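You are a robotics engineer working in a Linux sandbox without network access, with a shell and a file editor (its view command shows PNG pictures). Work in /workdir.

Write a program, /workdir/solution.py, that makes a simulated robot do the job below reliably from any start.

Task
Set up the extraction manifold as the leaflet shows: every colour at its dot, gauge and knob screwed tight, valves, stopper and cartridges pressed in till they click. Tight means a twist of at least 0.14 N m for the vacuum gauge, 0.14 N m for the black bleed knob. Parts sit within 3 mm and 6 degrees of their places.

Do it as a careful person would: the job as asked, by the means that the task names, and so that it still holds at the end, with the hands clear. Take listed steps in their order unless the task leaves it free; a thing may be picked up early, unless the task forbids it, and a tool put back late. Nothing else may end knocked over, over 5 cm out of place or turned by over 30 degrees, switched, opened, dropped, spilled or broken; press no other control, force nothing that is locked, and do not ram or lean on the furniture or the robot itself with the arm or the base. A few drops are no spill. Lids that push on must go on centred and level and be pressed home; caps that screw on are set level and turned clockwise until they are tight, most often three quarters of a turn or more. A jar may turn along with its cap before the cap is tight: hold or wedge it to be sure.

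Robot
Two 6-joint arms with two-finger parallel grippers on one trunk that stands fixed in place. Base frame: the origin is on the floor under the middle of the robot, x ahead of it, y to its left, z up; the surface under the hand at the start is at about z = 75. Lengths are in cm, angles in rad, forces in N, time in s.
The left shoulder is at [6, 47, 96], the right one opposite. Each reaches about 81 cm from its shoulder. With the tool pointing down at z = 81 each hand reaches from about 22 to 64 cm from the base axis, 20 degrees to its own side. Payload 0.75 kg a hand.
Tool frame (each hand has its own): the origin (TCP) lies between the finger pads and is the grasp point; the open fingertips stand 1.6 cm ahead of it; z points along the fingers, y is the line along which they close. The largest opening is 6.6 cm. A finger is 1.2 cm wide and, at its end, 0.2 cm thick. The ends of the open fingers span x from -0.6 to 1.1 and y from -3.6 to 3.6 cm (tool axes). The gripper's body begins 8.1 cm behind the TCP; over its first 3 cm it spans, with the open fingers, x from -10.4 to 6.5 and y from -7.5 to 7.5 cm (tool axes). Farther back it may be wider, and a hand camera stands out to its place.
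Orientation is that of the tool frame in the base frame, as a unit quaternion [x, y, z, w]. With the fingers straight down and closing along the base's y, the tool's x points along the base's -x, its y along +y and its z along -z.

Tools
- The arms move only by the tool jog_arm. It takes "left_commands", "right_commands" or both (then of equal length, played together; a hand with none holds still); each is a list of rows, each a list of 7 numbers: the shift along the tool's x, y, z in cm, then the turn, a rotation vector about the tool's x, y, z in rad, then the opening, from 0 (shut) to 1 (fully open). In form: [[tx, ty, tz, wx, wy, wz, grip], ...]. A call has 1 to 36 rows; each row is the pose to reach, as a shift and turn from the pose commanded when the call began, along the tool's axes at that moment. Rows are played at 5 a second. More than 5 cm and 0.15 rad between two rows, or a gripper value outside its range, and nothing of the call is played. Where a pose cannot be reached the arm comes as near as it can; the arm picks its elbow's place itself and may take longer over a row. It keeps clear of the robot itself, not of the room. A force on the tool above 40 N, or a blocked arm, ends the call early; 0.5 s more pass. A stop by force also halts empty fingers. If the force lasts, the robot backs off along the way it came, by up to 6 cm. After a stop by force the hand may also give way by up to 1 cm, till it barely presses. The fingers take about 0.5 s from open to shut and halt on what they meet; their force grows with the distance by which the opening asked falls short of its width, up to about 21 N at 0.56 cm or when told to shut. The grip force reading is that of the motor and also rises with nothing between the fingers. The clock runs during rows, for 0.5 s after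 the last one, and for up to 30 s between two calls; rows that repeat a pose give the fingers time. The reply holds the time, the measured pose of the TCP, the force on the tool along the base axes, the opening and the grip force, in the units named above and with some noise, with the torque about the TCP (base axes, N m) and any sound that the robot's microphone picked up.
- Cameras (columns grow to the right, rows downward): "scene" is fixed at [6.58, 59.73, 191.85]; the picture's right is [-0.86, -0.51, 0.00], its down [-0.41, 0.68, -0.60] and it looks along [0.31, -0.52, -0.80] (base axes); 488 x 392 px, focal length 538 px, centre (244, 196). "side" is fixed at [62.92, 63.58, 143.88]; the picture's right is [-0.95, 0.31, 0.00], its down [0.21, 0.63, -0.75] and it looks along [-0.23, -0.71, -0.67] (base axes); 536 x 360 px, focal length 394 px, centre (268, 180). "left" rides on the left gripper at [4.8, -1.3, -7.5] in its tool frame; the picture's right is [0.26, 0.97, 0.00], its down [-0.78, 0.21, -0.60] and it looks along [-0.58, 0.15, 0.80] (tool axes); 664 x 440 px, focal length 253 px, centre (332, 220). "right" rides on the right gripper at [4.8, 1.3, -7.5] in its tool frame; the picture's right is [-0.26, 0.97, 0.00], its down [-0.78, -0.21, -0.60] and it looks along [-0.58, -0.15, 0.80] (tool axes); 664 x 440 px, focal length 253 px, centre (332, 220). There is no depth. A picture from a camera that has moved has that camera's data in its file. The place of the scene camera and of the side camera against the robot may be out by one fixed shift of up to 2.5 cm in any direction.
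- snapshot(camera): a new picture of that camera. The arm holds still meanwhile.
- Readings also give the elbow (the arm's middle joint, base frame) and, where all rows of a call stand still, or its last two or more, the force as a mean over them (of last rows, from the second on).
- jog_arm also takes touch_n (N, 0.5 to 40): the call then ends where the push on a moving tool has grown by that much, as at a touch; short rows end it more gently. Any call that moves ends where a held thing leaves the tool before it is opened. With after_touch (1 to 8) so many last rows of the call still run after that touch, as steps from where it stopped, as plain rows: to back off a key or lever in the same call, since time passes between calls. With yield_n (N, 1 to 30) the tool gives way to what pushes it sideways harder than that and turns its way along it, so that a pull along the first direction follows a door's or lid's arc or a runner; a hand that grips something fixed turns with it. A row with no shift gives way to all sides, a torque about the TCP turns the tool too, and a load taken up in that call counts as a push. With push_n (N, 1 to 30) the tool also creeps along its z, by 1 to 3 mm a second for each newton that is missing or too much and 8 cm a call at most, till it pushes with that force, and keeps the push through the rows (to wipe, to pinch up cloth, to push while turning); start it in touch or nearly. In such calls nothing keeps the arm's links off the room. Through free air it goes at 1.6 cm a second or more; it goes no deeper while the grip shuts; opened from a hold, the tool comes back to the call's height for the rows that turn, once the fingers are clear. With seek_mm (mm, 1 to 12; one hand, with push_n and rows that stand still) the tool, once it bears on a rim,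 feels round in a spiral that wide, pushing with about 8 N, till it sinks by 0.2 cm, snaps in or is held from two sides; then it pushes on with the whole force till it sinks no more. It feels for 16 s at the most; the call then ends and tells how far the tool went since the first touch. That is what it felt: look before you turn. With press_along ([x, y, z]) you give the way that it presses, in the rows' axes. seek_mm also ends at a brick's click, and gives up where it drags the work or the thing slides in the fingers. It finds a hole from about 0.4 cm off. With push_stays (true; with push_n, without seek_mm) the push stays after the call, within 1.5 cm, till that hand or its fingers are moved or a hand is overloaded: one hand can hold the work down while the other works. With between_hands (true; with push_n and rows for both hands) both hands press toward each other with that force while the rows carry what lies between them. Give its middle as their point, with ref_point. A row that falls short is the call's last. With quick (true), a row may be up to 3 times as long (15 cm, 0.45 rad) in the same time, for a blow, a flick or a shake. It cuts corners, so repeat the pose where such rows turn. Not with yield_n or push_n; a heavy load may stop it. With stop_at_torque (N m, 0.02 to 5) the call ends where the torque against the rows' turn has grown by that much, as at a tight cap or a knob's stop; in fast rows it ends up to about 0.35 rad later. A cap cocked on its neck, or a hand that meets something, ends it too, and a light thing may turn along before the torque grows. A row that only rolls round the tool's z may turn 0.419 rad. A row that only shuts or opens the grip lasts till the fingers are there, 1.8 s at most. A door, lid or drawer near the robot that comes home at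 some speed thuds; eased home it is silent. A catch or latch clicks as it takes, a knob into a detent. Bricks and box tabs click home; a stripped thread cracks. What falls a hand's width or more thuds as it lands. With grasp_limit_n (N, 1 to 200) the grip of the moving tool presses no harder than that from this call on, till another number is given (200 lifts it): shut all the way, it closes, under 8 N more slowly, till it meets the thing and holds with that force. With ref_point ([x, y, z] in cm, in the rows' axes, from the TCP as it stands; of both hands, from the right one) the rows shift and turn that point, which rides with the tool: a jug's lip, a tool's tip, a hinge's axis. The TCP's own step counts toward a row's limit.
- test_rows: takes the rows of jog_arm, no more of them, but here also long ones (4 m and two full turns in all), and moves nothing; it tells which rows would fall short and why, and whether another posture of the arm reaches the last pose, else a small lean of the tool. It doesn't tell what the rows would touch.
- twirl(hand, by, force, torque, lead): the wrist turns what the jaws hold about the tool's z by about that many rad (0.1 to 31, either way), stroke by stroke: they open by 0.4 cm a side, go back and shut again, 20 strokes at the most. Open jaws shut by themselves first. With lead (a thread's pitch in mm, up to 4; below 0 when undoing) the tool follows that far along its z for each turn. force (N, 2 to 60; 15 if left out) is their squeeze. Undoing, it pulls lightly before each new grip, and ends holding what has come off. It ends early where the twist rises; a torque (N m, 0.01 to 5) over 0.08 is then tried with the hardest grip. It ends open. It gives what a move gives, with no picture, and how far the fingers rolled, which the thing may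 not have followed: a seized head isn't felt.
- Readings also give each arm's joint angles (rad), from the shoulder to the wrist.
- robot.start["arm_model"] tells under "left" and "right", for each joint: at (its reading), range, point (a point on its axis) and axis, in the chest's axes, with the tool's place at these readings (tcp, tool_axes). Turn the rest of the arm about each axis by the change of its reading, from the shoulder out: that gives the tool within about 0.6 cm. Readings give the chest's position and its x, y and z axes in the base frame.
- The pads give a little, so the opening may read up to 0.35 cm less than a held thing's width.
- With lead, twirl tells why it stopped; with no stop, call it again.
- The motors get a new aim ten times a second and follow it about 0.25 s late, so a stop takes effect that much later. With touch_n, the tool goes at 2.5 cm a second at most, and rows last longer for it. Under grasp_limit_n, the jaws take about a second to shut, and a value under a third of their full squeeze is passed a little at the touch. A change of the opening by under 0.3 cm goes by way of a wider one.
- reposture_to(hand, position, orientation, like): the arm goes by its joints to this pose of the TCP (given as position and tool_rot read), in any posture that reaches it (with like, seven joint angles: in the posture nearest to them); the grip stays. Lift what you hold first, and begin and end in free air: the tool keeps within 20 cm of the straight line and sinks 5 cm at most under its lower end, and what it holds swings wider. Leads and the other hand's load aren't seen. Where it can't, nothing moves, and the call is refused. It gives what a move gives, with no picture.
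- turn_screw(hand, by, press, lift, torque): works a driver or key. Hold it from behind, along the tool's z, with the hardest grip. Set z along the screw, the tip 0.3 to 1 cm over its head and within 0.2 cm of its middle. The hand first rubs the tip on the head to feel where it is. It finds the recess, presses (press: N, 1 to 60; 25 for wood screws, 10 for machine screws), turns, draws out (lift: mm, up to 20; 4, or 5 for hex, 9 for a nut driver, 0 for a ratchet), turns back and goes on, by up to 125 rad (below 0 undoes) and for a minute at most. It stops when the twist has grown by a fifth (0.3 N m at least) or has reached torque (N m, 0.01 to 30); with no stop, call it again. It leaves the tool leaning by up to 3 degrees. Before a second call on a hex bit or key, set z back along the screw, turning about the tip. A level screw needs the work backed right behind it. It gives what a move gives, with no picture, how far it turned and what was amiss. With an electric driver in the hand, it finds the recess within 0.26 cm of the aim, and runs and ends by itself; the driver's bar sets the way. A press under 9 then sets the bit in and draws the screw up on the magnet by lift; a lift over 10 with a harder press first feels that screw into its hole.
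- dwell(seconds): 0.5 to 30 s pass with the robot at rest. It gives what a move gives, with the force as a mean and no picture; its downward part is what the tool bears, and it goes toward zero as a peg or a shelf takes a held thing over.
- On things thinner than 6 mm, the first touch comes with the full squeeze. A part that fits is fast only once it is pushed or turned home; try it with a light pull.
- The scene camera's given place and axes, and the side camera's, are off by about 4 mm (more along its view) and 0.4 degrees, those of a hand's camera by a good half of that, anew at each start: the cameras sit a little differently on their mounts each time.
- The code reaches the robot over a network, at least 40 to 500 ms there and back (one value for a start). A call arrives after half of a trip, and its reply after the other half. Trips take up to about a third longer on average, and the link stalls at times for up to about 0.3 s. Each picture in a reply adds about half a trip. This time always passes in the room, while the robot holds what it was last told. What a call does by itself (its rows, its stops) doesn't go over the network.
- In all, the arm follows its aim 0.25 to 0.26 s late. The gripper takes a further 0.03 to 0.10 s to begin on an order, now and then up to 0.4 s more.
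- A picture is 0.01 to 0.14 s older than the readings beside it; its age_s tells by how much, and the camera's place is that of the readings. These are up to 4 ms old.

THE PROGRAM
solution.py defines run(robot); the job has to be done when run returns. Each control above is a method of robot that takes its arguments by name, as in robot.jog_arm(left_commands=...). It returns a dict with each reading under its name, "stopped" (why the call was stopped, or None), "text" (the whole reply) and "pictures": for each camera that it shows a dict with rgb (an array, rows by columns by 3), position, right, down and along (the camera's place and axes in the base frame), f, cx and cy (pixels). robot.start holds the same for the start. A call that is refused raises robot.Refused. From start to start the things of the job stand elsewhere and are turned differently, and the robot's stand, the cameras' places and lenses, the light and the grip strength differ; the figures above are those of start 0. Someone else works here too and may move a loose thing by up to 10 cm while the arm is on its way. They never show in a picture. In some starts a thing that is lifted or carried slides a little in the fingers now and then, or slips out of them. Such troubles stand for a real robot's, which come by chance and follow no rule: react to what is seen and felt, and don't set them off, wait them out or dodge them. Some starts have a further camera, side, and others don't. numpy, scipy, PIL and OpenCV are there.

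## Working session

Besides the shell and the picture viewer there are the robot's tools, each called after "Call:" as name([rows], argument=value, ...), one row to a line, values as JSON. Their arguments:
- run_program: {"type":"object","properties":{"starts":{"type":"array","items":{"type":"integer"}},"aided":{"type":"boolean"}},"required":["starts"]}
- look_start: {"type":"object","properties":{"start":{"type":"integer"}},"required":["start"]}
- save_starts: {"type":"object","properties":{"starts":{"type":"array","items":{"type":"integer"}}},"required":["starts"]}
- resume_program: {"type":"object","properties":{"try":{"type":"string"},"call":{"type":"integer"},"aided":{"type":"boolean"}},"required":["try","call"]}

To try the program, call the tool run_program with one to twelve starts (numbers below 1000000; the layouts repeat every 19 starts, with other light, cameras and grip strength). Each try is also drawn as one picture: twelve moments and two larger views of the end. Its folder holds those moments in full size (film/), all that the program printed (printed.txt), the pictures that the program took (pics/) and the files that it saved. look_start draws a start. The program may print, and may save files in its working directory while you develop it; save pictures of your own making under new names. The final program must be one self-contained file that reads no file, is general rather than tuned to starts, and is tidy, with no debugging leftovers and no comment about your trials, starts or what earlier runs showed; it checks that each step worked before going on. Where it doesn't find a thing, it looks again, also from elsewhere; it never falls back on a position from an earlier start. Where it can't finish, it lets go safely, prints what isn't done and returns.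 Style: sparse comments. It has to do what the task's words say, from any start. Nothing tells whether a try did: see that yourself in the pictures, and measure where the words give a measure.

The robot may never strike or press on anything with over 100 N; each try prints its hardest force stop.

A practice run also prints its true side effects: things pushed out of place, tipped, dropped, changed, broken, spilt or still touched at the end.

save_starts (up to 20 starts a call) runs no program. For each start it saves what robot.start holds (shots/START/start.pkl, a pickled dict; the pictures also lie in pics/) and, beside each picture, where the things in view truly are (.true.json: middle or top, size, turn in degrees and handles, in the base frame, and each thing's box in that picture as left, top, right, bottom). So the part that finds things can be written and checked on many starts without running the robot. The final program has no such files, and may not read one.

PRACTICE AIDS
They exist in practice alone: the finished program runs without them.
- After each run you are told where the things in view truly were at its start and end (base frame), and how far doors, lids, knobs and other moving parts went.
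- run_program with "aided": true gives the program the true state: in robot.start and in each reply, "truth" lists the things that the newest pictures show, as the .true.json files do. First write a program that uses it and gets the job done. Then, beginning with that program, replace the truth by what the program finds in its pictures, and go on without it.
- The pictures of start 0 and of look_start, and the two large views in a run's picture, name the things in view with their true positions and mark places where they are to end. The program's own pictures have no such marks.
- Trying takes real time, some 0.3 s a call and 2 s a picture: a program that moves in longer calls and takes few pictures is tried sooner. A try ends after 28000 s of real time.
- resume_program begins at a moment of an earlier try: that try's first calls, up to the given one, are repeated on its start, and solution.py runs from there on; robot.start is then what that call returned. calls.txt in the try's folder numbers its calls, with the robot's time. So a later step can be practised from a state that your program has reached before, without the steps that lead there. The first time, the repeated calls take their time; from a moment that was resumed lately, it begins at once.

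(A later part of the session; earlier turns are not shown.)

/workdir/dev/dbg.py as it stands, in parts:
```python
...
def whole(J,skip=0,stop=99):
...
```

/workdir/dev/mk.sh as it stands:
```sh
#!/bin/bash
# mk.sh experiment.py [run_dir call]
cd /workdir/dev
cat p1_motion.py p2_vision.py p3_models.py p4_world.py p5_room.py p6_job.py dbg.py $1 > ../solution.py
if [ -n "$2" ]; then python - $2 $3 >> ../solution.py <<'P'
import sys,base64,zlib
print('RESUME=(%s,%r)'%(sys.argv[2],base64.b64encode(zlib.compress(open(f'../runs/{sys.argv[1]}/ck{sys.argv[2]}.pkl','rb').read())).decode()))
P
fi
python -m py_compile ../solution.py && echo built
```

```bash
cd /workdir/dev; cat p2_vision.py p3_models.py
```

```text
# ---------------------------------------------------------------- solid models

class Solid:
    """A box (half sizes) or an upright cylinder (radius, radius, half height) in its own frame."""

    def __init__(self, round_, T, half, colour, weight=1., opaque=True):
        self.round, self.T, self.half = round_, T, np.array(half, float)
        self.colour, self.weight, self.opaque = np.array(colour, float), weight, opaque
        self.mark = False

    def moved(self, T):
        out = copy.copy(self)
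        out.T = T @ self.T
        return out

    def telling(self):
        """Flags a solid by which its thing is told from others, and one end from the other."""
        self.mark = True
        return self

    def edges(self, eye, f):
        """Points and tangents along its edges and outline, some four pixels apart."""
        e, (a, b, c) = at(inv(self.T), eye), self.half
        gap = 4 * max(np.linalg.norm(e), 5.) / f
        points, tangents = [], []

        def line(p, axis, half):
            n = int(np.clip(2 * half / gap, 1, 36))
            t = np.eye(3)[axis]
            points.append(p + np.outer((np.arange(n) + 0.5) / n * 2 - 1, t) * half)
            tangents.append(np.tile(t, (n, 1)))

        if self.round:
            n = int(np.clip(2 * np.pi * a / gap, 10, 40))
            ring = np.arange(n) * 2 * np.pi / n
            out = np.c_[np.cos(ring), np.sin(ring), np.zeros(n)]
            for s in (1, -1) if c > 0.02 else (1,):
                seen = (s * e[2] > c) | (out @ e > a)
                points.append((out * a + [0, 0, s * c])[seen])
                tangents.append(np.cross(UP, out)[seen])
            if c > 0.1 and np.hypot(*e[:2]) > a * 1.05:
                for s in (1, -1):
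                    line(a * flat(heading(e) + s * np.arccos(a / np.hypot(*e[:2]))), 2, c)
        else:
            for axis in range(3):
                i, j = (axis + 1) % 3, (axis + 2) % 3
                for si in (1, -1):
                    for sj in (1, -1):
                        if si * e[i] > self.half[i] or sj * e[j] > self.half[j]:
                            p = np.zeros(3)
                            p[i], p[j] = si * self.half[i], sj * self.half[j]
                            line(p, axis, self.half[axis])
        if not points:
            return np.zeros((0, 3)), np.zeros((0, 3))
        return at(self.T, np.vstack(points)), np.vstack(tangents) @ self.T[:3, :3].T

    def hit(self, eye, rays):
        """Distance along each ray to the solid (inf for a miss) and how far the face there looks up."""
        e, d = at(inv(self.T), eye), rays @ self.T[:3, :3]
        d = np.where(np.abs(d) < 1e-9, 1e-9, d)
        near = -e / d - self.half / np.abs(d)
        far = -e / d + self.half / np.abs(d)
        if self.round:
            a, b = (d[:, :2] ** 2).sum(1), d[:, :2] @ e[:2]
            square = b * b - a * (e[:2] @ e[:2] - self.half[0] ** 2)
            root = np.sqrt(np.maximum(square, 0))
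            near[:, 0] = near[:, 1] = np.where(square > 0, (-b - root) / a, np.inf)
            far[:, 0] = far[:, 1] = (-b + root) / a
        t, face = near.max(1), near.argmax(1)
        return np.where((t < far.min(1)) & (t > 0), t, np.inf), np.abs(self.T[2, face])


def box(x, y, z, colour, weight=1., opaque=True):
    x, y, z = (np.array((-v, v) if np.isscalar(v) else v, float) for v in (x, y, z))
    return Solid(False, frame([x.mean(), y.mean(), z.mean()]), np.abs(np.diff([x, y, z])[:, 0]) / 2,
                 colour, weight, opaque)


def drum(x, y, z, radius, colour, weight=1., opaque=True):
    return Solid(True, frame([x, y, np.mean(z)]), [radius, radius, (z[1] - z[0]) / 2], colour, weight, opaque)


def spot(x, y, z, radius, colour, weight=1.):
    return drum(x, y, (z - 0.01, z + 0.01), radius, colour, weight)


def rod(a, b, radius, colour, weight=1.):
    a, b = np.array(a, float), np.array(b, float)
    z = unit(b - a)
    return Solid(True, frame((a + b) / 2, np.c_[np.cross(UP, z), UP, z]),
                 [radius, radius, np.linalg.norm(b - a) / 2], colour, weight)


def placed(solids, T, weight=1.):
    out = [s.moved(T) for s in solids]
    for s in out:
        s.weight *= weight
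    return out


def trace(solids, eye, rays):
    """Distance, index and expected colour of what each ray meets."""
    depth, which = np.full(len(rays), np.inf), np.full(len(rays), -1)
    colour = np.tile(np.array(BENCH, float), (len(rays), 1))
    clear = []
    for k, s in enumerate(solids):
        to = s.T[:3, 3] - eye
        maybe = np.flatnonzero(to @ to - (rays @ to) ** 2 < s.half @ s.half)
        if not len(maybe):
            continue
        t, up = s.hit(eye, rays[maybe])
        if not s.opaque:
            clear.append((s, maybe, t))
            continue
        front = t < depth[maybe]
        i = maybe[front]
        depth[i], which[i], colour[i] = t[front], k, np.outer(0.78 + 0.22 * up[front], s.colour)
    for s, maybe, t in clear:
        colour[maybe[t < depth[maybe]]] *= s.colour
    return depth, which, colour


# ---------------------------------------------------------------- pictures

def ramp(value, nought, one):
    return np.clip((value - nought) / (one - nought), 0, 1)


class Shot:
    """A picture with its colours scaled to the bench, its camera, and the pixels that fingers leave free."""

    def __init__(self, picture):
        rgb = np.asarray(picture["rgb"], np.float32)
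        self.f, self.centre = picture["f"], np.array([picture["cx"], picture["cy"]]) - 0.5
        u, _, vt = np.linalg.svd(np.c_[picture["right"], picture["down"], picture["along"]])
        self.T = frame(picture["position"], u @ vt)
        coarse = cv2.resize(rgb, None, fx=0.125, fy=0.125, interpolation=cv2.INTER_AREA).reshape(-1, 3)
        light = coarse.mean(1)
        pale = (light >= np.percentile(light, 55)) & (np.ptp(coarse, axis=1) < 0.35 * light)
        white = np.median(coarse[pale] if pale.sum() > 20 else coarse, axis=0)
        self.rgb = cv2.GaussianBlur(rgb / white * np.array(BENCH, np.float32), (0, 0), 0.7)
        self.free = np.ones(rgb.shape[:2], np.uint8)
        self.maps = {}

    def hide_fingers(self, camera_in_tool, opening):
        for side in (1, -1):
            for piece in FINGER:
                uv = self.pixels(camera_in_tool, (piece + [0, opening / 2, 0]) * [1, side, 1])
                cv2.fillConvexPoly(self.free, cv2.convexHull(np.clip(uv, -3000, 3000).astype(np.int32)), 0)
        self.free = cv2.erode(self.free, np.ones((9, 9), np.uint8))

    def likeness(self, kind):
        """From -1 to 1, how much each pixel looks like a kind of surface."""
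        if kind not in self.maps:
            rgb = cv2.GaussianBlur(self.rgb, (0, 0), 2.5) if kind in ("glass", "bare") else self.rgb
            light, tint = rgb.mean(2), (rgb[..., 1] - rgb[..., 0]) / (rgb[..., 1] + rgb[..., 0] + 0.02)
            if kind == "colour":
                like = np.max([self.likeness(c) for c in COLOURS], 0) / 2 + 0.5
            elif kind == "black":
                like = ramp(rgb.max(2), 0.45, 0.33)
            elif kind == "pale":
                like = ramp(rgb.min(2), 0.3, 0.42)
            elif kind == "glass":
                like = ramp(tint, 0.015, 0.035) * ramp(light, 0.25, 0.35)
            elif kind == "bare":
                like = ramp(tint, 0.035, 0.015)
            else:
                hue, want = rgb / (light[..., None] + 0.03), np.divide(PAINT[kind], np.mean(PAINT[kind]) + 0.03)
                hue, want = hue - hue.mean(2, keepdims=True), want - want.mean()
                along = hue @ unit(want)
                like = ramp(along / (np.linalg.norm(hue, axis=2) + 1e-6), 0.85, 0.94) * ramp(along / np.linalg.norm(want), 0.2, 0.45)
            self.maps[kind] = (2 * like - 1).astype(np.float32)
        return self.maps[kind]

    def pixels(self, C, points):
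        p = at(inv(C), points)
        return p[..., :2] / np.maximum(p[..., 2:], 0.5) * self.f + self.centre

    def rays(self, C, uv):
        uv = np.atleast_2d(uv)
        return unit(np.c_[(uv - self.centre) / self.f, np.ones(len(uv))]) @ C[:3, :3].T

    def on_level(self, C, uv, z):
        d = self.rays(C, uv)
        return C[:3, 3] + d * ((z - C[2, 3]) / np.minimum(d[:, 2], -1e-3))[:, None]

    def sees(self, uv, margin=3):
        h, w = self.free.shape
        u, v = np.round(uv).astype(int).T
        inside = (u >= margin) & (v >= margin) & (u < w - margin) & (v < h - margin)
        return inside & (self.free[np.clip(v, 0, h - 1), np.clip(u, 0, w - 1)] > 0)

    def sample(self, uv, image=None):
        uv = np.asarray(uv, np.float32)
        flat_uv = uv.reshape(-1, 2)
        n = len(flat_uv)
        grid = np.resize(flat_uv, (-(-max(n, 1) // 512), 512, 2))
        image = self.rgb if image is None else image
        out = cv2.remap(image, grid, None, cv2.INTER_LINEAR, borderMode=cv2.BORDER_REPLICATE)
        return out.reshape(-1, *image.shape[2:])[:n].reshape(*uv.shape[:-1], *image.shape[2:])


class Outline:
    """The edges of solids that a camera at C should see, with the colour step expected across each."""

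    def __init__(self, shot, C, solids, least=0.12):
        eye, parts = C[:3, 3], []
        for k, s in enumerate(solids):
            if s.weight > 0:
                p, t = s.edges(eye, shot.f)
                parts.append(np.c_[p, t, np.full(len(p), k), np.arange(len(p))])
        rows = np.vstack(parts)
        rows = rows[((rows[:, :3] - eye) @ C[:3, 2] > 2) & shot.sees(shot.pixels(C, rows[:, :3]))]
        points, owner = rows[:, :3], rows[:, 6].astype(int)
        uv = shot.pixels(C, points)
        along = shot.pixels(C, points + 0.01 * rows[:, 3:6]) - uv
        normal = unit(along[:, ::-1] * [1, -1] + 1e-12)
        reach = np.linalg.norm(points - eye, axis=1)
        offsets = np.array([-1.8, -0.35, 0.35, 1.8])
        depth, which, colour = trace(solids, eye, shot.rays(C, (uv + offsets[:, None, None] * normal).reshape(-1, 2)))
        depth, which, colour = depth.reshape(4, -1), which.reshape(4, -1), colour.reshape(4, -1, 3)
        step = colour[2] - colour[1]
        size = np.linalg.norm(step, axis=1)
        clean = np.linalg.norm(colour[0] - colour[1], axis=1) + np.linalg.norm(colour[3] - colour[2], axis=1)
        clear = np.array([not s.opaque for s in solids])[owner]
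        keep = (size > least) & (clean < 0.5 * size) & (depth[1:3].min(0) > reach - 0.12 - 0.004 * reach) & \
            ((which[1:3] == owner).any(0) | clear)
        self.points, self.normal, self.owner, self.index = points[keep], normal[keep], owner[keep], rows[keep, 7]
        self.step, self.size = unit(step[keep]), size[keep]
        self.weight = np.array([s.weight for s in solids])[self.owner] * np.minimum(1, self.size / 0.4)

    def measure(self, shot, uv, window):
        """Offset along each normal to the matching edge in the picture, and how clear that edge is."""
        s = np.arange(-window - 1, window + 1.01, 0.5)
        line = uv[:, None] + s[:, None] * self.normal[:, None]
        side = self.normal[:, None, ::-1] * [1, -1]
        profile = (shot.sample(line) + shot.sample(line + side) + shot.sample(line - side)) / 3
        rise = profile[:, 2:] - profile[:, :-2]
        s = s[1:-1]
        slope = (rise * self.step[:, None]).sum(2)
        match = slope * np.clip(slope / (np.linalg.norm(rise, axis=2) + 1e-6), 0, 1) ** 2 / self.size[:, None]
        peak = (slope[:, 1:-1] >= slope[:, :-2]) & (slope[:, 1:-1] > slope[:, 2:])
        merit = np.minimum(match[:, 1:-1], 0.22) * peak * np.exp(-0.5 * (s[1:-1] / (0.8 * window)) ** 2)
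        k, i = merit.argmax(1) + 1, np.arange(len(uv))
        a, b, c = slope[i, k - 1], slope[i, k], slope[i, k + 1]
        offset = s[k] + 0.25 * np.clip((a - c) / np.minimum(a - 2 * b + c, -1e-6), -1, 1)
        found = uv + offset[:, None] * self.normal
        clarity = np.clip((match[i, k] - 0.03) / 0.1, 0, 1) * (merit.max(1) > 0) * shot.sees(found)
        return offset, clarity

    def best_mix(self, shot, uv, modes, widest):
        """How much of each mode, a motion in the picture by one sigma, makes the outline fit best."""
        pick = np.argsort(-self.weight * (0.5 + np.arange(len(uv)) * 0.618 % 1))[:180]
        size = np.sqrt((modes ** 2).sum(1).mean(0)) + 1e-6
        span = np.minimum(2.5 * size, widest)
        stride = 1.2
        while np.prod(2 * np.round(span / stride) + 1) > 9000:
            stride *= 1.15
        steps = [np.arange(-n, n + 1) * stride / s for n, s in zip(np.round(span / stride), size)]
        mixes = np.stack(np.meshgrid(*steps), -1).reshape(-1, len(size))
        mixes = mixes[((mixes * size / np.maximum(span, stride)) ** 2).sum(1) < 1.3]
        soft = cv2.GaussianBlur(shot.rgb, (0, 0), 0.55 * stride)
        spots = uv[pick] + np.einsum("nik,mk->mni", modes[pick], mixes)
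        across = (0.5 * stride + 0.6) * self.normal[pick]
        rise = shot.sample(spots + across, soft) - shot.sample(spots - across, soft)
        slope = (rise * self.step[pick]).sum(2)
        match = slope * (slope / (np.linalg.norm(rise, axis=2) + 1e-6)) ** 2 / self.size[pick]
        score = np.clip(match, -0.1, 0.3) @ self.weight[pick]
        return mixes[np.argmax(score * (1 - 0.024 * (mixes ** 2).sum(1)))]


class Fit:
    """Moves a body, within a covariance about the pivot, until its edges lie on those of the picture."""

    def __init__(self, shot, C, body, T, covariance, pivot, others=(), widest=30):
        prior, x = np.linalg.inv(covariance + 1e-10 * np.eye(6)), np.zeros(6)
        others = placed(others, np.eye(4), 0.)
        self.T, self.pivot, self.share, self.count, self.expected = T, pivot, 0., 0., 0.

        def outline():
            line = Outline(shot, C, placed(body, nudged(T, x, pivot)) + others)
            local = at(inv(nudged(T, x, pivot)), line.points)
            uv = [shot.pixels(C, at(nudged(T, x + dx, pivot), local)) for dx in np.r_[np.eye(6) * 1e-4, np.zeros((1, 6))]]
            return line, uv[6], np.stack([(p - uv[6]) * 1e4 for p in uv[:6]], -1)

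        line, uv, J = outline()
        if len(uv) < 12:
            return
        root = np.linalg.cholesky(covariance + 1e-10 * np.eye(6))
        root = root @ np.linalg.svd((J @ root).reshape(-1, 6), full_matrices=False)[2][:4].T
        x = root @ line.best_mix(shot, uv, J @ root, widest)
        for window in (4, 3, 2, 1.5):
            line, uv, J = outline()
            if len(uv) < 12:
                return
            offset, clarity = line.measure(shot, uv, window)
            J = (J * line.normal[:, :, None]).sum(1)
            left = offset
            for scale in (window, window / 2, max(window / 4, 0.5), max(window / 5, 0.45)):
                w = line.weight * clarity / (1 + (left / scale) ** 2) ** 2 / 0.9 ** 2
                self.information = J.T @ (J * w[:, None])
                dx = np.linalg.solve(self.information + prior, J.T @ (w * offset) - prior @ x)
                left = offset - J @ dx
            x = x + dx
        self.left, self.clarity = left, clarity  #D
        self.outline, self.good = line, (np.abs(left) < 0.9) * clarity
        self.T, self.x, self.pull = nudged(T, x, pivot), x, (self.information + prior) @ x
        self.covariance = np.linalg.inv(self.information + prior)
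        self.count, self.expected = float(self.good @ line.weight), float(line.weight.sum())
        self.share = self.count / self.expected


# ---------------------------------------------------------------- the things of the job

BENCH, WHITE, STEEL, SLATE = (0.72, 0.72, 0.70), (0.76, 0.75, 0.76), (0.58, 0.58, 0.6), (0.21, 0.23, 0.27)
GLASS, FUNNEL = (0.78, 0.86, 0.84), (0.4, 0.4, 0.4)
PAINT = {"red": (0.62, 0.15, 0.14), "yellow": (0.72, 0.58, 0.16), "green": (0.17, 0.45, 0.22),
         "blue": (0.15, 0.28, 0.6), "purple": (0.4, 0.19, 0.53), "black": (0.14, 0.14, 0.14), "brass": (0.62, 0.45, 0.15)}
COLOURS = ["red", "yellow", "green", "blue", "purple"]
DOTS = dict(zip(COLOURS + ["black"], (np.arange(6) - 2.5) * 3.2))
PORTS = {"knob": -15.7, "gauge": 16.5}
# Length, width at the fingers, and how far over its lower end the pads take a part.
SIZES = {"tube": (8.8, 1.6, 7.2), "valve": (3.17, 1.62, 2.), "stopper": (2.31, 1.4, 1.9), "cartridge": (6.68, 1.58, 4.9),
         "gauge": (3.28, 4.2, 2.1), "knob": (2.39, 2.8, 1.6)}
STUD_TOP, FLOOR, RIM, RACK_TOP, TUBE_SEAT, PLUG, SOCKET_TOP, TIP = 8.04, 1.05, 10.95, 5.4, 0.38, 0.7, 3.47, 0.72

FINGER = [
    np.array([[x, y, 1.8] for x in (-0.2, 0.78) for y in (0.03, 0.2)]
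             + [[x, y, -6] for x in (-3.1, 2.4) for y in (0.95, 3.1)]),
    np.array([[1.8 + 1.05 * np.cos(a), y, -5.05 + 1.05 * np.sin(a)] for a in np.arange(12) / 1.91 for y in (0.85, 2.75)]
             + [[x, y, z] for x, z in ((-3.1, -6), (-3.1, -7.5), (1.4, -7.5)) for y in (0.95, 3.)])]


class Part:
    """A round part with its origin at its lower end. It rests on a thing or in a hand."""

    def __init__(self, kind, colour=None):
        self.kind, self.colour = kind, colour
        self.name = f"{colour} {kind}" if colour else kind
        self.home, self.place, self.slot = None, np.eye(4), None
        paint, plastic = np.array(PAINT[colour or "black"]), (0.66, 0.66, 0.66)
        self.body = {
            "tube": [drum(0, 0, (6.15, 8.), 0.8, paint * 0.85).telling(), drum(0, 0, (0.8, 8.8), 0.79, GLASS, 0.4, False)],
            "valve": [drum(0, 0, (1.24, 2.41), 0.81, paint).telling(), drum(0, 0, (2.41, 3.17), 0.58, plastic),
                      spot(0, 0, 3.17, 0.42, FUNNEL, 0.5)],
            "stopper": [drum(0, 0, (0.74, 2.22), 0.7, paint), drum(0, 0, (2.22, 2.31), 0.53, paint)],
            "cartridge": [drum(0, 0, (1.2, 3.92), 0.79, plastic), drum(0, 0, (3.92, 5.9), 0.79, paint).telling(),
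                          drum(0, 0, (5.9, 6.6), 0.79, plastic), drum(0, 0, (6.6, 6.68), 1.05, (0.7, 0.7, 0.7)),
                          spot(0, 0, 6.68, 0.62, (0.35, 0.35, 0.35))],
            "gauge": [drum(0, 0, (0, 1.47), 0.7, PAINT["brass"], 0.), drum(0, 0, (1.47, 3.06), 2.11, (0.42, 0.42, 0.42), 0.5),
                      spot(0, 0, 3.28, 1.93, (0.75, 0.75, 0.77), 0.5), spot(0, 0, 3.32, 0.175, (0.2, 0.2, 0.2), 2).telling()],
            "knob": [drum(0, 0, (0, 1.21), 0.7, PAINT["brass"], 0.), drum(0, 0, (1.21, 2.39), 1.4, paint)],
        }[kind]
        self.length, self.width, self.grasp = SIZES[kind]
        self.blocks = self.body + [drum(0, 0, (0, self.length), min(self.width / 2, 0.8), WHITE)]

    def rest(self, home, place):
        if self.home is not None:
            self.home.parts.remove(self)
        self.home, self.place = home, place
        if home is not None:
            home.parts.append(self)
            self.slot = self.slot or (home, place[:3, 3].copy())


class Thing:
    """Something that stands level: its solids, the surfaces by which it is searched for, and its outer size."""

    def __init__(self, name, body, probes, size, loose=False, slots=(), band=0., seat=0., mouth=0.):
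        self.name, self.body, self.probes, self.size, self.loose = name, body, probes, size, loose
        self.slots, self.band, self.seat, self.mouth = slots, band, seat, mouth
        self.level, self.known, self.parts, self.blocks = 0., False, [], body

    @property
    def solids(self):
        return self.body + [s for part in self.parts for s in placed(part.body, part.place)]


def make_chamber():
    brass, z = PAINT["brass"], 6.13
    body = [box(11.27, 4.89, (0.45, RIM), GLASS, 0.6, False),
            rod([PORTS["knob"], 0.86, z], [PORTS["knob"], 3., z], 0.38, brass, 0.3).telling()]
    body += [drum(a * 9.8, b * 3.6, (0, 0.32), 0.68, (0.33, 0.33, 0.33)) for a in (1, -1) for b in (1, -1)]
    body += [rod([x, -4.9, 1.85], [x, -4.88, 1.85], 0.46, np.array(PAINT[c]) * 0.6 + 0.18).telling() for c, x in DOTS.items()]
    probes = [(PORTS["knob"], 2., z, "brass", 1)]
    for x in PORTS.values():
        s = np.sign(x)
        body += [box((x - 0.86, x + 0.86), 0.86, (z - 0.97, z + 0.97), brass), drum(x, 0, (z + 0.97, STUD_TOP), 0.39, brass),
                 rod([s * 11.77, 0, z], [x - s * 0.86, 0, z], 0.49, brass), rod([s * 11.27, 0, z], [s * 11.77, 0, z], 0.8, brass, 0)]
        probes += [(x, 0, z, "brass", 3), (s * 13.2, 0, z, "brass", 2)]
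    probes += [(x, y, z, "glass", 0.7) for x in (-9, -3, 3, 9) for y in (-3, 3)]
    chamber = Thing("chamber", body, probes, (11.3, 4.9, RIM), True)
    chamber.blocks = body[1:] + [box((s * 10.67, s * 11.27), 4.89, (0, RIM), WHITE) for s in (1, -1)] + \
        [box(11.27, (s * 4.29, s * 4.89), (0, RIM), WHITE) for s in (1, -1)]
    return chamber


def make_rack():
    body = [box(10.5, 4.1, (0, 0.2), WHITE, 0.3)]
    body += [box(9.9, 1.95, z, WHITE, 0.3) for z in ((1.7, 2.1), (4.8, RACK_TOP))]
    body += [box((s * 9.9, s * 10.3), 1.95, (0.2, 8.6), WHITE, 0.3) for s in (1, -1)]
    for c, x in DOTS.items():
        body += [spot(x, -1.45, RACK_TOP, 0.45, PAINT[c]).telling(), spot(x, 0, RACK_TOP, 0.88, (0.45, 0.44, 0.44))]
    return Thing("rack", body, [(DOTS[c], -1.45, RACK_TOP, c, 1) for c in COLOURS], (10.5, 4.1, 8.6), True)


def make_lid():
    body = [box(11.55, 5.2, (PLUG, 1.47), WHITE, 0.5), box(9.93, 1.4, (1.47, 2.67), WHITE, 0.3)]
    for c, x in DOTS.items():
        body += [spot(x, -3.17, 1.47, 0.68, PAINT[c]).telling(), drum(x, 0, (2.67, SOCKET_TOP), 0.6, STEEL, 0.5),
                 spot(x, 0, SOCKET_TOP, 0.42, FUNNEL, 0.5)]
    lid = Thing("lid", body, [(x, -3.17, 1.47, c, 1) for c, x in DOTS.items()], (11.6, 5.2, 3.5), True)
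    lid.blocks = body + [box(10.6, 4.2, (0, PLUG), WHITE)]
    return lid


def make_holder(name, count, half, top, band, seat, height):
    slots = (np.arange(count) - (count - 1) / 2) * 3.8
    body = [box(half, 1.6, (0.3, top), SLATE), box(half + 1.2, 1.6, (0, 0.3), SLATE)]
    probes = [(x, 0, band, "colour", 1.5) for x in slots] + [(x, 0, 0.3, "black", 1) for x in np.linspace(-half, half, 7)]
    probes += [(s * (half + 3), 0, 0.3, "pale", 1) for s in (1, -1)]
    return Thing(name, body, probes, (half + 1.2, 1.6, height), False, slots, band, seat, top)


def make_stand():
    probes = [(x, y, 0.5, "black", 0.6) for x in (-5, -3.5, -2, -0.8) for y in (-1.1, 1.1)]
    probes += [(3.5 + x, y, 3.8, "pale", 1) for x, y in ((0.9, 0), (-0.9, 0), (0, 0.9), (0, -0.9))]
    probes += [(x, y, 0.5, "pale", 0.5) for x in (-5.5, -0.5, 5) for y in (-3.3, 3.3)]
    probes += [(-7.5, 0, 0.5, "pale", 2), (7.5, 0, 0.5, "pale", 2)]
    probes += [(x, y, 0.5, "black", 0.6) for x in (1, 5.3) for y in (-1.3, 1.3)]
    body = [box(6., 2., (0, 0.5), SLATE), spot(0, 0, 0.55, 0.36, STEEL).telling()]
    return Thing("stand", body, probes, (6., 2., 1.5), False, (), 0., 0.5, 1.5)
```

```bash
cd /workdir/dev; cat p4_world.py p5_room.py dbg.py nt.sh
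```

```text
# ---------------------------------------------------------------- where things are

MODEL_NOISE = np.diag(np.repeat([0.03, 0.003], 3) ** 2)
HOLD_SPREADS = [0.14, 0.1, 0.1, 0.012, 0.03, 0.015], [0.45, 0.15, 0.45, 0.03, 0.15, 0.03]


class World:
    """One Kalman filter over the arms' errors, the bench's height and the places of the things."""

    def __init__(self, link, arms):
        self.link, self.arms = link, arms
        self.chamber, self.rack, self.lid, self.stand = make_chamber(), make_rack(), make_lid(), make_stand()
        self.tubes = make_holder("tube holder", 5, 9.28, 3.3, 7.45, 0.4, 9.2)
        self.valves = make_holder("valve holder", 6, 11.2, 1.55, 2.7, 0.8, 4.)
        self.cartridges = make_holder("cartridge holder", 5, 9.28, 3.1, 5.3, 0.4, 7.1)
        self.things = [self.lid, self.rack, self.valves, self.cartridges, self.tubes, self.stand, self.chamber]
        self.parts = {}
        spread = np.r_[1., ERROR_SPREAD, ERROR_SPREAD, np.ones(3 * len(self.things))]
        self.x, self.P = np.r_[75., np.zeros(len(spread) - 1)], np.diag(spread ** 2)
        n = len(ERROR_SPREAD)
        self.index = {arm: 1 + k * n + np.arange(n) for k, arm in enumerate(arms)}
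        self.index.update({thing: 1 + 2 * n + 3 * k + np.arange(3) for k, thing in enumerate(self.things)})
        self.last_joints = {arm: arm.joints for arm in arms}

    @property
    def bench(self):
        return self.x[0]

    def pose(self, thing, x=None):
        x = self.x if x is None else x
        a, b, yaw = x[self.index[thing]]
        return frame([a, b, x[0] + thing.level], rot_z(yaw))

    def where(self, part):
        return self.pose(part.home) @ part.place

    def put(self, thing, T, shift=1., turn=0.1):
        i = self.index[thing]
        self.x[i] = [*T[:2, 3], heading(T[:2, 0])]
        self.P[i, :] = self.P[:, i] = 0
        self.P[i, i] = np.square([shift, shift, turn])
        thing.known = True

    def loosen(self, thing, shift, turn):
        i = self.index[thing]
        self.P[i, i] += np.square([shift, shift, turn])

    def scenery(self, *without, blocks=False):
        """All known solids in the base frame, those in the hands too."""
        items = [(arm.load, arm.pose @ arm.hold) for arm in self.arms if arm.load is not None]
        for thing in self.things:
            if thing.known and thing not in without:
                items += [(thing, self.pose(thing))] + [(part, self.where(part)) for part in thing.parts]
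        return [s for item, T in items if item not in without for s in placed(item.blocks if blocks else item.body, T)]

    def snap(self, arm):
        shot = Shot(self.link.picture(arm.name))
        shot.hide_fingers(inv(arm.pose) @ arm.camera(shot.T), arm.read("opening"))
        kept = np.exp(-0.02 - np.linalg.norm((arm.joints - self.last_joints[arm]) * [1, 1, 1, 1, 1, 0.3]) / 0.4)
        self.last_joints[arm], i = arm.joints, self.index[arm][6:12]
        self.x[i] *= kept
        self.P[i, :] *= kept
        self.P[:, i] *= kept
        self.P[i, i] += (1 - kept ** 2) * ERROR_SPREAD[6:12] ** 2
        arm.errors = self.x[self.index[arm]]
        return shot

    def slopes(self, arm, shot, thing, pivot):
        """How the thing would seem to move before the camera with each value of the state."""
        C, T = arm.camera(shot.T), self.pose(thing)
        H = np.zeros((6, len(self.x)))
        for i in [0, *self.index[arm], *self.index[thing]]:
            x = self.x.copy()
            x[i] += 1e-4
            H[:, i] = nudge(T, C @ inv(arm.camera(shot.T, x[self.index[arm]])) @ self.pose(thing, x), pivot) * 1e4
        return H

    def match(self, arm, shot, thing, widest=30):
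        T = self.pose(thing)
        pivot = at(T, [0, 0, thing.size[2] / 2])
        H = self.slopes(arm, shot, thing, pivot)
        fit = Fit(shot, arm.camera(shot.T), thing.solids, T, 2 * (H @ self.P @ H.T + MODEL_NOISE), pivot,
                  self.scenery(thing), widest)
        fit.H = H
        return fit

    def absorb(self, arm, fit):
        soften = np.linalg.inv(np.eye(6) + fit.information @ (MODEL_NOISE + fit.H @ self.P @ fit.H.T))
        gain = self.P @ fit.H.T @ soften
        self.x = self.x + gain @ fit.pull
        self.P = self.P - gain @ fit.information @ fit.H @ self.P
        self.P = (self.P + self.P.T) / 2
        for each in self.arms:
            each.errors = self.x[self.index[each]]

    def sight(self, arm, shot, thing):
        """Updates a thing from a picture, searching the whole picture where it is not in its place."""
        if thing.known:
            if thing.loose:
                self.loosen(thing, 0.1, 0.01)
            fit = self.match(arm, shot, thing)
            if fit.share > 0.55 and fit.count > 25:
                self.absorb(arm, fit)
                return True
            if not thing.loose:
                return False
        return self.search(arm, shot, thing)

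    def search(self, arm, shot, thing):
        before, best = (self.x.copy(), self.P.copy(), thing.known), None
        for T in guesses(shot, arm.camera(shot.T), thing.probes, self.bench + thing.level, thing is self.chamber):
            if any(o.known and not o.loose and o is not thing and (np.abs(at(inv(self.pose(o)), T[:3, 3])[:2]) <
                                                                   np.add(o.size[:2], 1)).all() for o in self.things):
                continue
            self.put(thing, T, 0.6, 0.04)
            if not thing.loose and not self.stock(arm, shot, thing):
                continue
            fit = self.match(arm, shot, thing, 12)
            if fit.share < 0.5 or fit.count < 40:
                continue
            marks = fit.good[np.array([s.mark for s in thing.solids])[fit.outline.owner]]
            whole = fit.share > 0.68 and (fit.count > 65 or thing is self.stand) and marks.sum() > max(8, 0.45 * len(marks))
            if (whole or marks.sum() > max(26, 0.8 * len(marks))) and (best is None or fit.count * fit.share > best[0]):
                best = fit.count * fit.share, fit, T, [(p, p.place) for p in thing.parts]
        self.x, self.P, thing.known = before
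        if not thing.loose:
            self.unstock(thing)
        if best is None:
            return False
        _, fit, T, parts = best
        self.put(thing, T, 3., 0.3)
        for part, place in parts:
            part.rest(thing, place)
            self.parts[part.name] = part
        self.absorb(arm, fit)
        return True

    def in_hand(self, arm, shot):
        """Updates how the load sits in the fingers, allowing for more slip where it does not fit."""
        T, C, others = arm.pose, arm.camera(shot.T), self.scenery(arm.load)
        axes = np.kron(np.eye(2), T[:3, :3])
        fits = [Fit(shot, C, arm.load.body, T @ arm.hold, axes @ np.diag(np.square(spread)) @ axes.T, at(T, [0.27, 0, 0.9]),
                    others, 45) for spread in HOLD_SPREADS]
        fit = fits[int(fits[1].count * fits[1].share > 1.25 * fits[0].count * fits[0].share)]
        note('in hand', fits.index(fit), round(fit.share, 2), round(fit.count), axes.T @ fit.x if fit.count else None)  #D
        found = fit.share > 0.45 and fit.count > 7
        if found:
            arm.hold = inv(T) @ fit.T
        return found

    def locate(self, arm, shot, part, span=0., side=0.3, height=0.06):
        """Updates where a part stands, trying places up to `span` away. False where it is not seen."""
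        T, C, others = self.where(part), arm.camera(shot.T), self.scenery(part)
        steps = np.linspace(-span, span, 2 * int(span) + 1)
        spread = np.diag(np.square([side, side, height, 0.1 * side, 0.1 * side, 0.001]))
        starts = [shifted(T, [x, y, 0]) for x in steps for y in steps]
        fit = max((Fit(shot, C, part.body, S, spread, at(S, [0, 0, part.grasp]), others) for S in starts),
                  key=lambda fit: fit.count * fit.share)
        found = fit.share > 0.5 and fit.count > 7
        if found:
            part.place = inv(self.pose(part.home)) @ fit.T
        note('locate', part.name, round(fit.share, 2), round(fit.count), part.place[:3, 3], part.place[:2, 2])  #D
        return found

    def unstock(self, thing):
        for part in list(thing.parts):
            part.rest(None, part.place)

    def stock(self, arm, shot, thing):
        """Reads which part stands in each place of a holder. False unless the set is complete."""
        self.unstock(thing)
        if thing is self.stand:
            Part("gauge").rest(thing, frame([3.5, 0, thing.seat]))
            return True
        T, C = self.match(arm, shot, thing, 10).T, arm.camera(shot.T)
        names = list(DOTS)[:len(thing.slots)]
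        votes = np.zeros((len(names), len(names)))
        for k, x in enumerate(thing.slots):
            middle = at(T, [x, 0, thing.band])
            ring = [middle + 0.7 * flat(heading(C[:2, 3] - middle[:2]) + a) + [0, 0, z] for a in (-0.7, 0, 0.7) for z in (-0.3, 0, 0.3)]
            uv = shot.pixels(C, np.array(ring))
            if shot.sees(uv).mean() < 0.6:
                return False
            votes[k] = [shot.sample(uv, shot.likeness(c)).mean() * (0.3 if c == "black" else 1) for c in names]
        slots, picks = linear_sum_assignment(-votes)
        for k, c in zip(slots, picks):
            kind = thing.name.split()[0]
            part = Part("stopper") if names[c] == "black" else Part(kind, names[c])
            part.rest(thing, frame([thing.slots[k], 0, thing.seat]))
        return votes[slots, picks].min() > -0.25


def guesses(shot, C, probes, level, two_ways=False, cell=0.4):
    """Likely level poses of a thing: where most of its probes fall on surfaces of their kind."""
    xs, ys = np.arange(4, 92, cell), np.arange(-72, 60, cell)
    grid = np.stack(np.meshgrid(xs, ys, indexing="ij"), -1).reshape(-1, 2)
    maps = {}
    for _, _, z, kind, _ in probes:
        if (z, kind) not in maps:
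            points = np.c_[grid, np.full(len(grid), level + z)]
            uv, to = shot.pixels(C, points), points - C[:3, 3]
            seen = shot.sees(uv) & (to @ C[:3, 2] > 3) & (np.linalg.norm(to, axis=1) < -2.2 * to[:, 2])
            image = (shot.sample(uv, shot.likeness(kind)) * seen - ~seen * 0.2).astype(np.float32).reshape(len(xs), len(ys))
            maps[z, kind] = cv2.GaussianBlur(cv2.dilate(image, np.ones((3, 3))), (0, 0), 0.8)
    edge = int(18 / cell)
    nx, ny = len(xs) - 2 * edge, len(ys) - 2 * edge
    turns = np.radians(np.arange(0, 360, 3))
    score = np.zeros((len(turns), nx, ny), np.float32)
    for k, turn in enumerate(turns):
        for x, y, z, kind, weight in probes:
            i, j = np.round(rot_z(turn)[:2, :2] @ [x, y] / cell).astype(int) + edge
            score[k] += weight * maps[z, kind][i:i + nx, j:j + ny]
    out, least = [], 0.2 * sum(p[4] for p in probes)
    while len(out) < 6 and score.max() > least:
        least = max(least, 0.6 * score.max())
        k, i, j = np.unravel_index(score.argmax(), score.shape)
        out.append(frame([xs[i + edge], ys[j + edge], level], rot_z(turns[k])))
        score[np.arange(k - 5, k + 6) % len(turns), max(i - 5, 0):i + 6, max(j - 5, 0):j + 6] = -np.inf
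    if two_ways and out:
        out.append(out[0] @ frame([0.8, 0, 0], rot_z(np.pi)))
    return out


# ---------------------------------------------------------------- room to move

PLATFORM, BACK, WRIST_REACH = 17.5, 72.5, 58.4


def shell(solids):
    """Points spread through the solids' boxes."""
    grids = [np.meshgrid(*[np.linspace(-h, h, int(h / 1.1) + 2) for h in s.half]) for s in solids]
    return np.vstack([at(s.T, np.stack(g, -1).reshape(-1, 3)) for s, g in zip(solids, grids)])


def hand_points(opening):
    """Points on the outside of the fingers and the underside of the gripper, in the tool frame."""
    points = [[x, y, -8.1] for x in np.linspace(-10.4, 6.5, 7) for y in np.linspace(-7.5, 7.5, 6)]
    for t in (0, 0.15, 0.3, 0.5, 0.75, 1):
        points += [[x, side * (opening / 2 + y), 1.7 - 7.7 * t] for side in (1, -1) for y in (0.9 * t, 0.2 + 2.9 * t)
                   for x in np.linspace(-0.2 - 2.9 * t, 0.8 + 1.6 * t, 3)]
    return np.array(points)


class Ground:
    """A map of how high things stand, each grown sideways by a margin."""
    CELL, CORNER = 0.2, np.array([0., -70.])

    def __init__(self, world, margin, *without):
        self.top = np.full((450, 700), world.bench, np.float32)
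        self.top[:int(PLATFORM / self.CELL)] += 8.5
        self.top[int(BACK / self.CELL):] += 6
        ring = np.array([flat(a)[:2] for a in np.arange(12) * np.pi / 6])
        blocks = []
        for s in world.scenery(*without, *(arm.load for arm in world.arms), blocks=True):
            outline = ring if s.round else np.array([[1, 1], [1, -1], [-1, -1], [-1, 1]])
            blocks.append(at(s.T, np.array([[*p, z] for p in outline for z in (1, -1)]) * s.half))
        for points in sorted(blocks, key=lambda p: p[:, 2].max()):
            cells = ((points[:, None, :2] + margin * ring).reshape(-1, 2) - self.CORNER) / self.CELL
            hull = cv2.convexHull(np.round(cells[:, ::-1] * 16).astype(np.int32))
            cv2.fillConvexPoly(self.top, hull, float(points[:, 2].max()), shift=4)

    def depth(self, points):
        """How far each point lies under the top of what stands there."""
        cells = np.round((points[..., :2] - self.CORNER) / self.CELL).astype(int)
        return self.top[np.clip(cells[..., 0], 0, 449), np.clip(cells[..., 1], 0, 699)] - points[..., 2]


def carried(states, points, level):
    """Points of a level thing at each of the states (x, y, yaw)."""
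    c, s = np.cos(states[..., 2:]), np.sin(states[..., 2:])
    x, y, z = np.asarray(points, float).T
    return np.stack([states[..., :1] + c * x - s * y, states[..., 1:2] + s * x + c * y, level + z + 0 * c], -1)


class Grip:
    """A way to take hold of a thing. `motion` is free, slide, or the point about which it then swings."""

    def __init__(self, arm, point, facing, lean, width, opening, motion="free"):
        self.arm, self.facing, self.lean, self.motion = arm, facing, lean, motion
        self.T, self.width, self.opening = pinch(np.array(point, float), facing, lean), width, opening
        self.points = at(self.T, hand_points(opening))

    def strain(self, states, level):
        """By how many cm the arm falls short at each state, and how awkward it is there."""
        wrist = carried(states, [at(self.T, [0, 0, -HAND])], level)[..., 0, :] - self.arm.shoulder
        roll = np.abs(wrap(states[..., 2] + self.facing - np.arctan2(wrist[..., 1], wrist[..., 0])))
        far = np.linalg.norm(wrist, axis=-1)
        short = np.maximum(far - WRIST_REACH, 0) + np.maximum(24 - far, 0) + 10 * np.maximum(roll - (1.1 if self.lean else 2.7), 0)
        return short, roll + 6 * self.lean + np.maximum(far - WRIST_REACH + 2, 0)

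    def ways(self, state, wish, rng, n=48):
        """Ways along which the thing might be dragged, as states."""
        t = np.linspace(0, 1, 13)[:, None]
        if self.motion not in ("free", "slide"):
            square = wrap(2 * (wish[2] - state[2])) / 2
            turn = np.r_[square, square - np.sign(square) * np.pi, rng.uniform(-1.3, 1.3, 10)][:, None, None] * t
            pivot = carried(state, [self.motion], 0)[0]
            around = np.concatenate([np.broadcast_to(pivot[:2], (*turn.shape[:2], 2)), state[2] + turn], -1)
            return np.concatenate([carried(around, [np.negative(self.motion)], 0)[..., 0, :2], state[2] + turn], -1)
        step = np.c_[rng.normal(0, 1, (n, 2)) * rng.uniform(2, 14, (n, 1)), rng.normal(0, 0.3, n) * (rng.random(n) < 0.6)]
        step[:6] = np.outer(rng.uniform(-14, 14, 6), flat(state[2]))
        step[6:24, :2] = (wish[:2] - state[:2]) * rng.uniform(0.1, 1, (18, 1)) + 0.3 * step[6:24, :2]
        step[6, :2] = wish[:2] - state[:2]
        return state + step[:, None] * [1, 1, self.motion == "free"] * t


def plan_drag(world, thing, grips, wish, shortfall, seed):
    """The first grip of a cheap series of drags that brings the shortfall to nought, and its way."""
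    hard, soft = Ground(world, 0.15, thing), Ground(world, 1.6, thing)
    body = shell(thing.blocks)
    body = body[np.argsort(body[:, 2], kind="stable")] + [0, 0, 0.2]
    body = body[np.unique(np.round(body[:, :2] / 1.2), axis=0, return_index=True)[1]]
    rng, level = np.random.default_rng(seed), world.bench + thing.level

    def rubbing(states, points):
        points = carried(states, points, level)
        return 10 * np.sqrt((hard.depth(points) > 0).sum(-1)) + np.sqrt((soft.depth(points) > 0).sum(-1))

    def effort(grip, states):
        short, awkward = grip.strain(states, level)
        return np.where(short > 0, 1e3, awkward + rubbing(states, grip.points))

    beam, best = [(0., 0., world.x[world.index[thing]], [])], None
    for _ in range(5):
        grown = []
        for _, cost, state, legs in beam:
            last = legs[-1][0] if legs else None
            usable = [g for g in grips if g.strain(state, level)[0] == 0]
            for grip in sorted(usable, key=lambda g: effort(g, state) - 100 * (g is last))[:3 if legs and len(usable) > 30 else 12]:
                ways = grip.ways(state, wish, rng)
                step, rub = np.abs(ways[:, -1] - state), rubbing(ways, body)
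                length = np.hypot(step[:, 0], step[:, 1]) + 10 * step[:, 2]
                costs = cost + (2 if grip is last else 12) + effort(grip, ways).max(1) * (0.5 if grip is last else 1) + \
                    length * (0.15 + 0.1 * rub.mean(1)) + np.maximum(rub.max(1) - rub[:, 0], 0) + rub[:, -1]
                if grip.motion == "slide":
                    arm_of_pull = np.sin(np.arctan2(*(ways[:, -1] - state)[:, 1::-1].T) - state[2] - heading(grip.T[:2, 3]))
                    costs += np.minimum(length, 5) * np.maximum(np.abs(arm_of_pull) * np.hypot(*grip.T[:2, 3]) - 1.8, 0)
                short = shortfall(ways[:, -1])
                ranks = costs + 2.5 * short + 10 * (short > 0)
                for k in np.argsort(ranks)[:4]:
                    node = (ranks[k], costs[k], ways[k, -1], legs + [(grip, ways[k])])
                    if short[k] > 0:
                        grown.append(node)
                    elif best is None or node[0] < best[0]:
                        best = node
        spots = {}
        for node in sorted(grown, key=lambda node: node[0]):
            if node[1] < (best[0] - 5 if best else 500):
                spots.setdefault(tuple(np.round(node[2] / [4, 4, 0.4])), node)
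        beam = list(spots.values())[:24]
    if best is None or best[0] > 500:
        raise Trouble(f"there is no way to drag the {thing.name}")
    grip, way = best[3][0][0], []
    plan_drag.best = best  #D
    for other, states in best[3]:
        if other is not grip:
            break
        way += list(states[1:])
    return grip, way


import pickle, time, io, re, os, traceback
np.set_printoptions(linewidth=200,suppress=True,precision=2)
LOG=[]; SHOTS=[]; TRUTH={}; BASE=[0]
def note(*a):
    with open('notes.txt','a') as f: print(f'{BASE[0]+len(LOG)}/{len(SHOTS)}',*[round(float(x),2) if isinstance(x,(float,np.floating)) else x for x in a],file=f)
_call=Link.call
def _truth(r):
    t=r.get('truth')
    if t:
        for x in (t if isinstance(t,list) else t.get('things',[])): TRUTH[x['name']]=x
def extra(r):
    return ' | '.join(l for l in r['text'].split('\n') if l.strip() and not re.match(r'(left|right)_(position|tool_rot|force|mean force|ft_torque|opening|grip_force|joint angles|elbow)|chest|clock|truth|(left|right) joints allow',l))
def call(self,name,**o):
    r=_call(self,name,**o); _truth(r)
    LOG.append(dict(name=name,o=o,r={k:v for k,v in r.items() if k!='pictures'}))
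    e=extra(r)
    if not re.fullmatch(QUIET,e): note('>>',name,e[:500])
    return r
QUIET=r''
Link.call=call
JOB=[]
def picture(self,camera,tag=''):
    r=self.robot.snapshot(camera=camera); _truth(r); p=r['pictures'][camera]
    LOG.append(dict(name='snapshot',o=camera,r={}))
    SHOTS.append(dict(cam=camera,tag=tag,n=BASE[0]+len(LOG),pic=p,r={k:v for k,v in self.now.items() if k!='pictures'},truth=r.get('truth'),state=freeze(JOB[0]) if JOB else None))
    return p
Link.picture=picture
def save(): pickle.dump(dict(log=LOG,shots=SHOTS),open('data.pkl','wb'))
def freeze(job):
    class P(pickle.Pickler):
        def persistent_id(s,o):
            if isinstance(o,type) and globals().get(o.__name__) is o: return o.__name__
            if o is job.link.robot: return 'ROBOT'
            if isinstance(o,Shot) or o is getattr(job,'troubles',0): return 'NONE'
    job.link.now={k:v for k,v in job.link.now.items() if k!='pictures'}
    f=io.BytesIO(); P(f,2).dump(job); return f.getvalue()
def thaw(data,robot):
    class U(pickle.Unpickler):
        def persistent_load(s,n): return robot if n=='ROBOT' else None if n=='NONE' else globals()[n]
    job=U(io.BytesIO(data)).load(); W=job.world
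    for p in W.parts.values():
        q=Part(p.kind,p.colour); p.__dict__.update({k:v for k,v in q.__dict__.items() if k not in ('home','place') and (k in ('body','blocks','length','width','grasp') or k not in p.__dict__)})
    job.troubles=(Trouble,getattr(robot,'Refused',Trouble)); job.link.clicks=getattr(job.link,'clicks',0); job.done=getattr(job,'done',[])
    for t,m in ((W.tubes,3.3),(W.valves,1.55),(W.cartridges,3.1)): t.mouth=m
    for t,q in ((W.chamber,make_chamber()),(W.rack,make_rack()),(W.lid,make_lid()),(W.stand,make_stand())):
        t.__dict__.update({k:v for k,v in q.__dict__.items() if k not in ('level','known','parts')})
    return job
def checkpoint(job,tag):
    n=BASE[0]+len(LOG); open(f'ck{n}.pkl','wb').write(freeze(job)); note(f'== checkpoint {n} {tag} t={job.link.now["clock"]}')
def begin(robot):
    if RESUME: 
        import base64,zlib
        job=thaw(zlib.decompress(base64.b64decode(RESUME[1])),robot); BASE[0]=RESUME[0]
    else: job=Job(robot); job.done=[]
    JOB[:]=[job]; return job
RESUME=None
def guarded(fn):
    def run(robot):
        try: fn(begin(robot))
        except Exception:
            note(traceback.format_exc()); print(traceback.format_exc()[-300:])
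        finally: save()
    return run
def whole(J,skip=0,stop=99):
    for k,(title,*step) in enumerate(J.steps()):
        if k<skip or k>=stop or title in J.done: continue
        note('##',k,title)
        ok=J.attempt(title,*step); J.done.append(title); checkpoint(J,title)
        if not ok:
            print('NOT DONE',title)
            if k<2 or 'rack' in title or 'lid' in title: break
    for a in J.arms: J.travel(a,J.rest_pose(a))
#!/bin/bash
# nt.sh run [exclude regex] [include regex]
cat /workdir/runs/$1/notes.txt | grep -Ev "${2:-XXXX}" | grep -E "${3:-.}" | sed -E 's/ +/ /g; s/\[ /[/g; s/ \]/]/g; s/([[ -])0\./\1./g' | cut -c1-${W:-220}
```

```bash
cd /workdir/dev; cat > e8.py <<'E'


@guarded
def run(J):
    whole(J)
E
./mk.sh e8.py
```

```text
built
```

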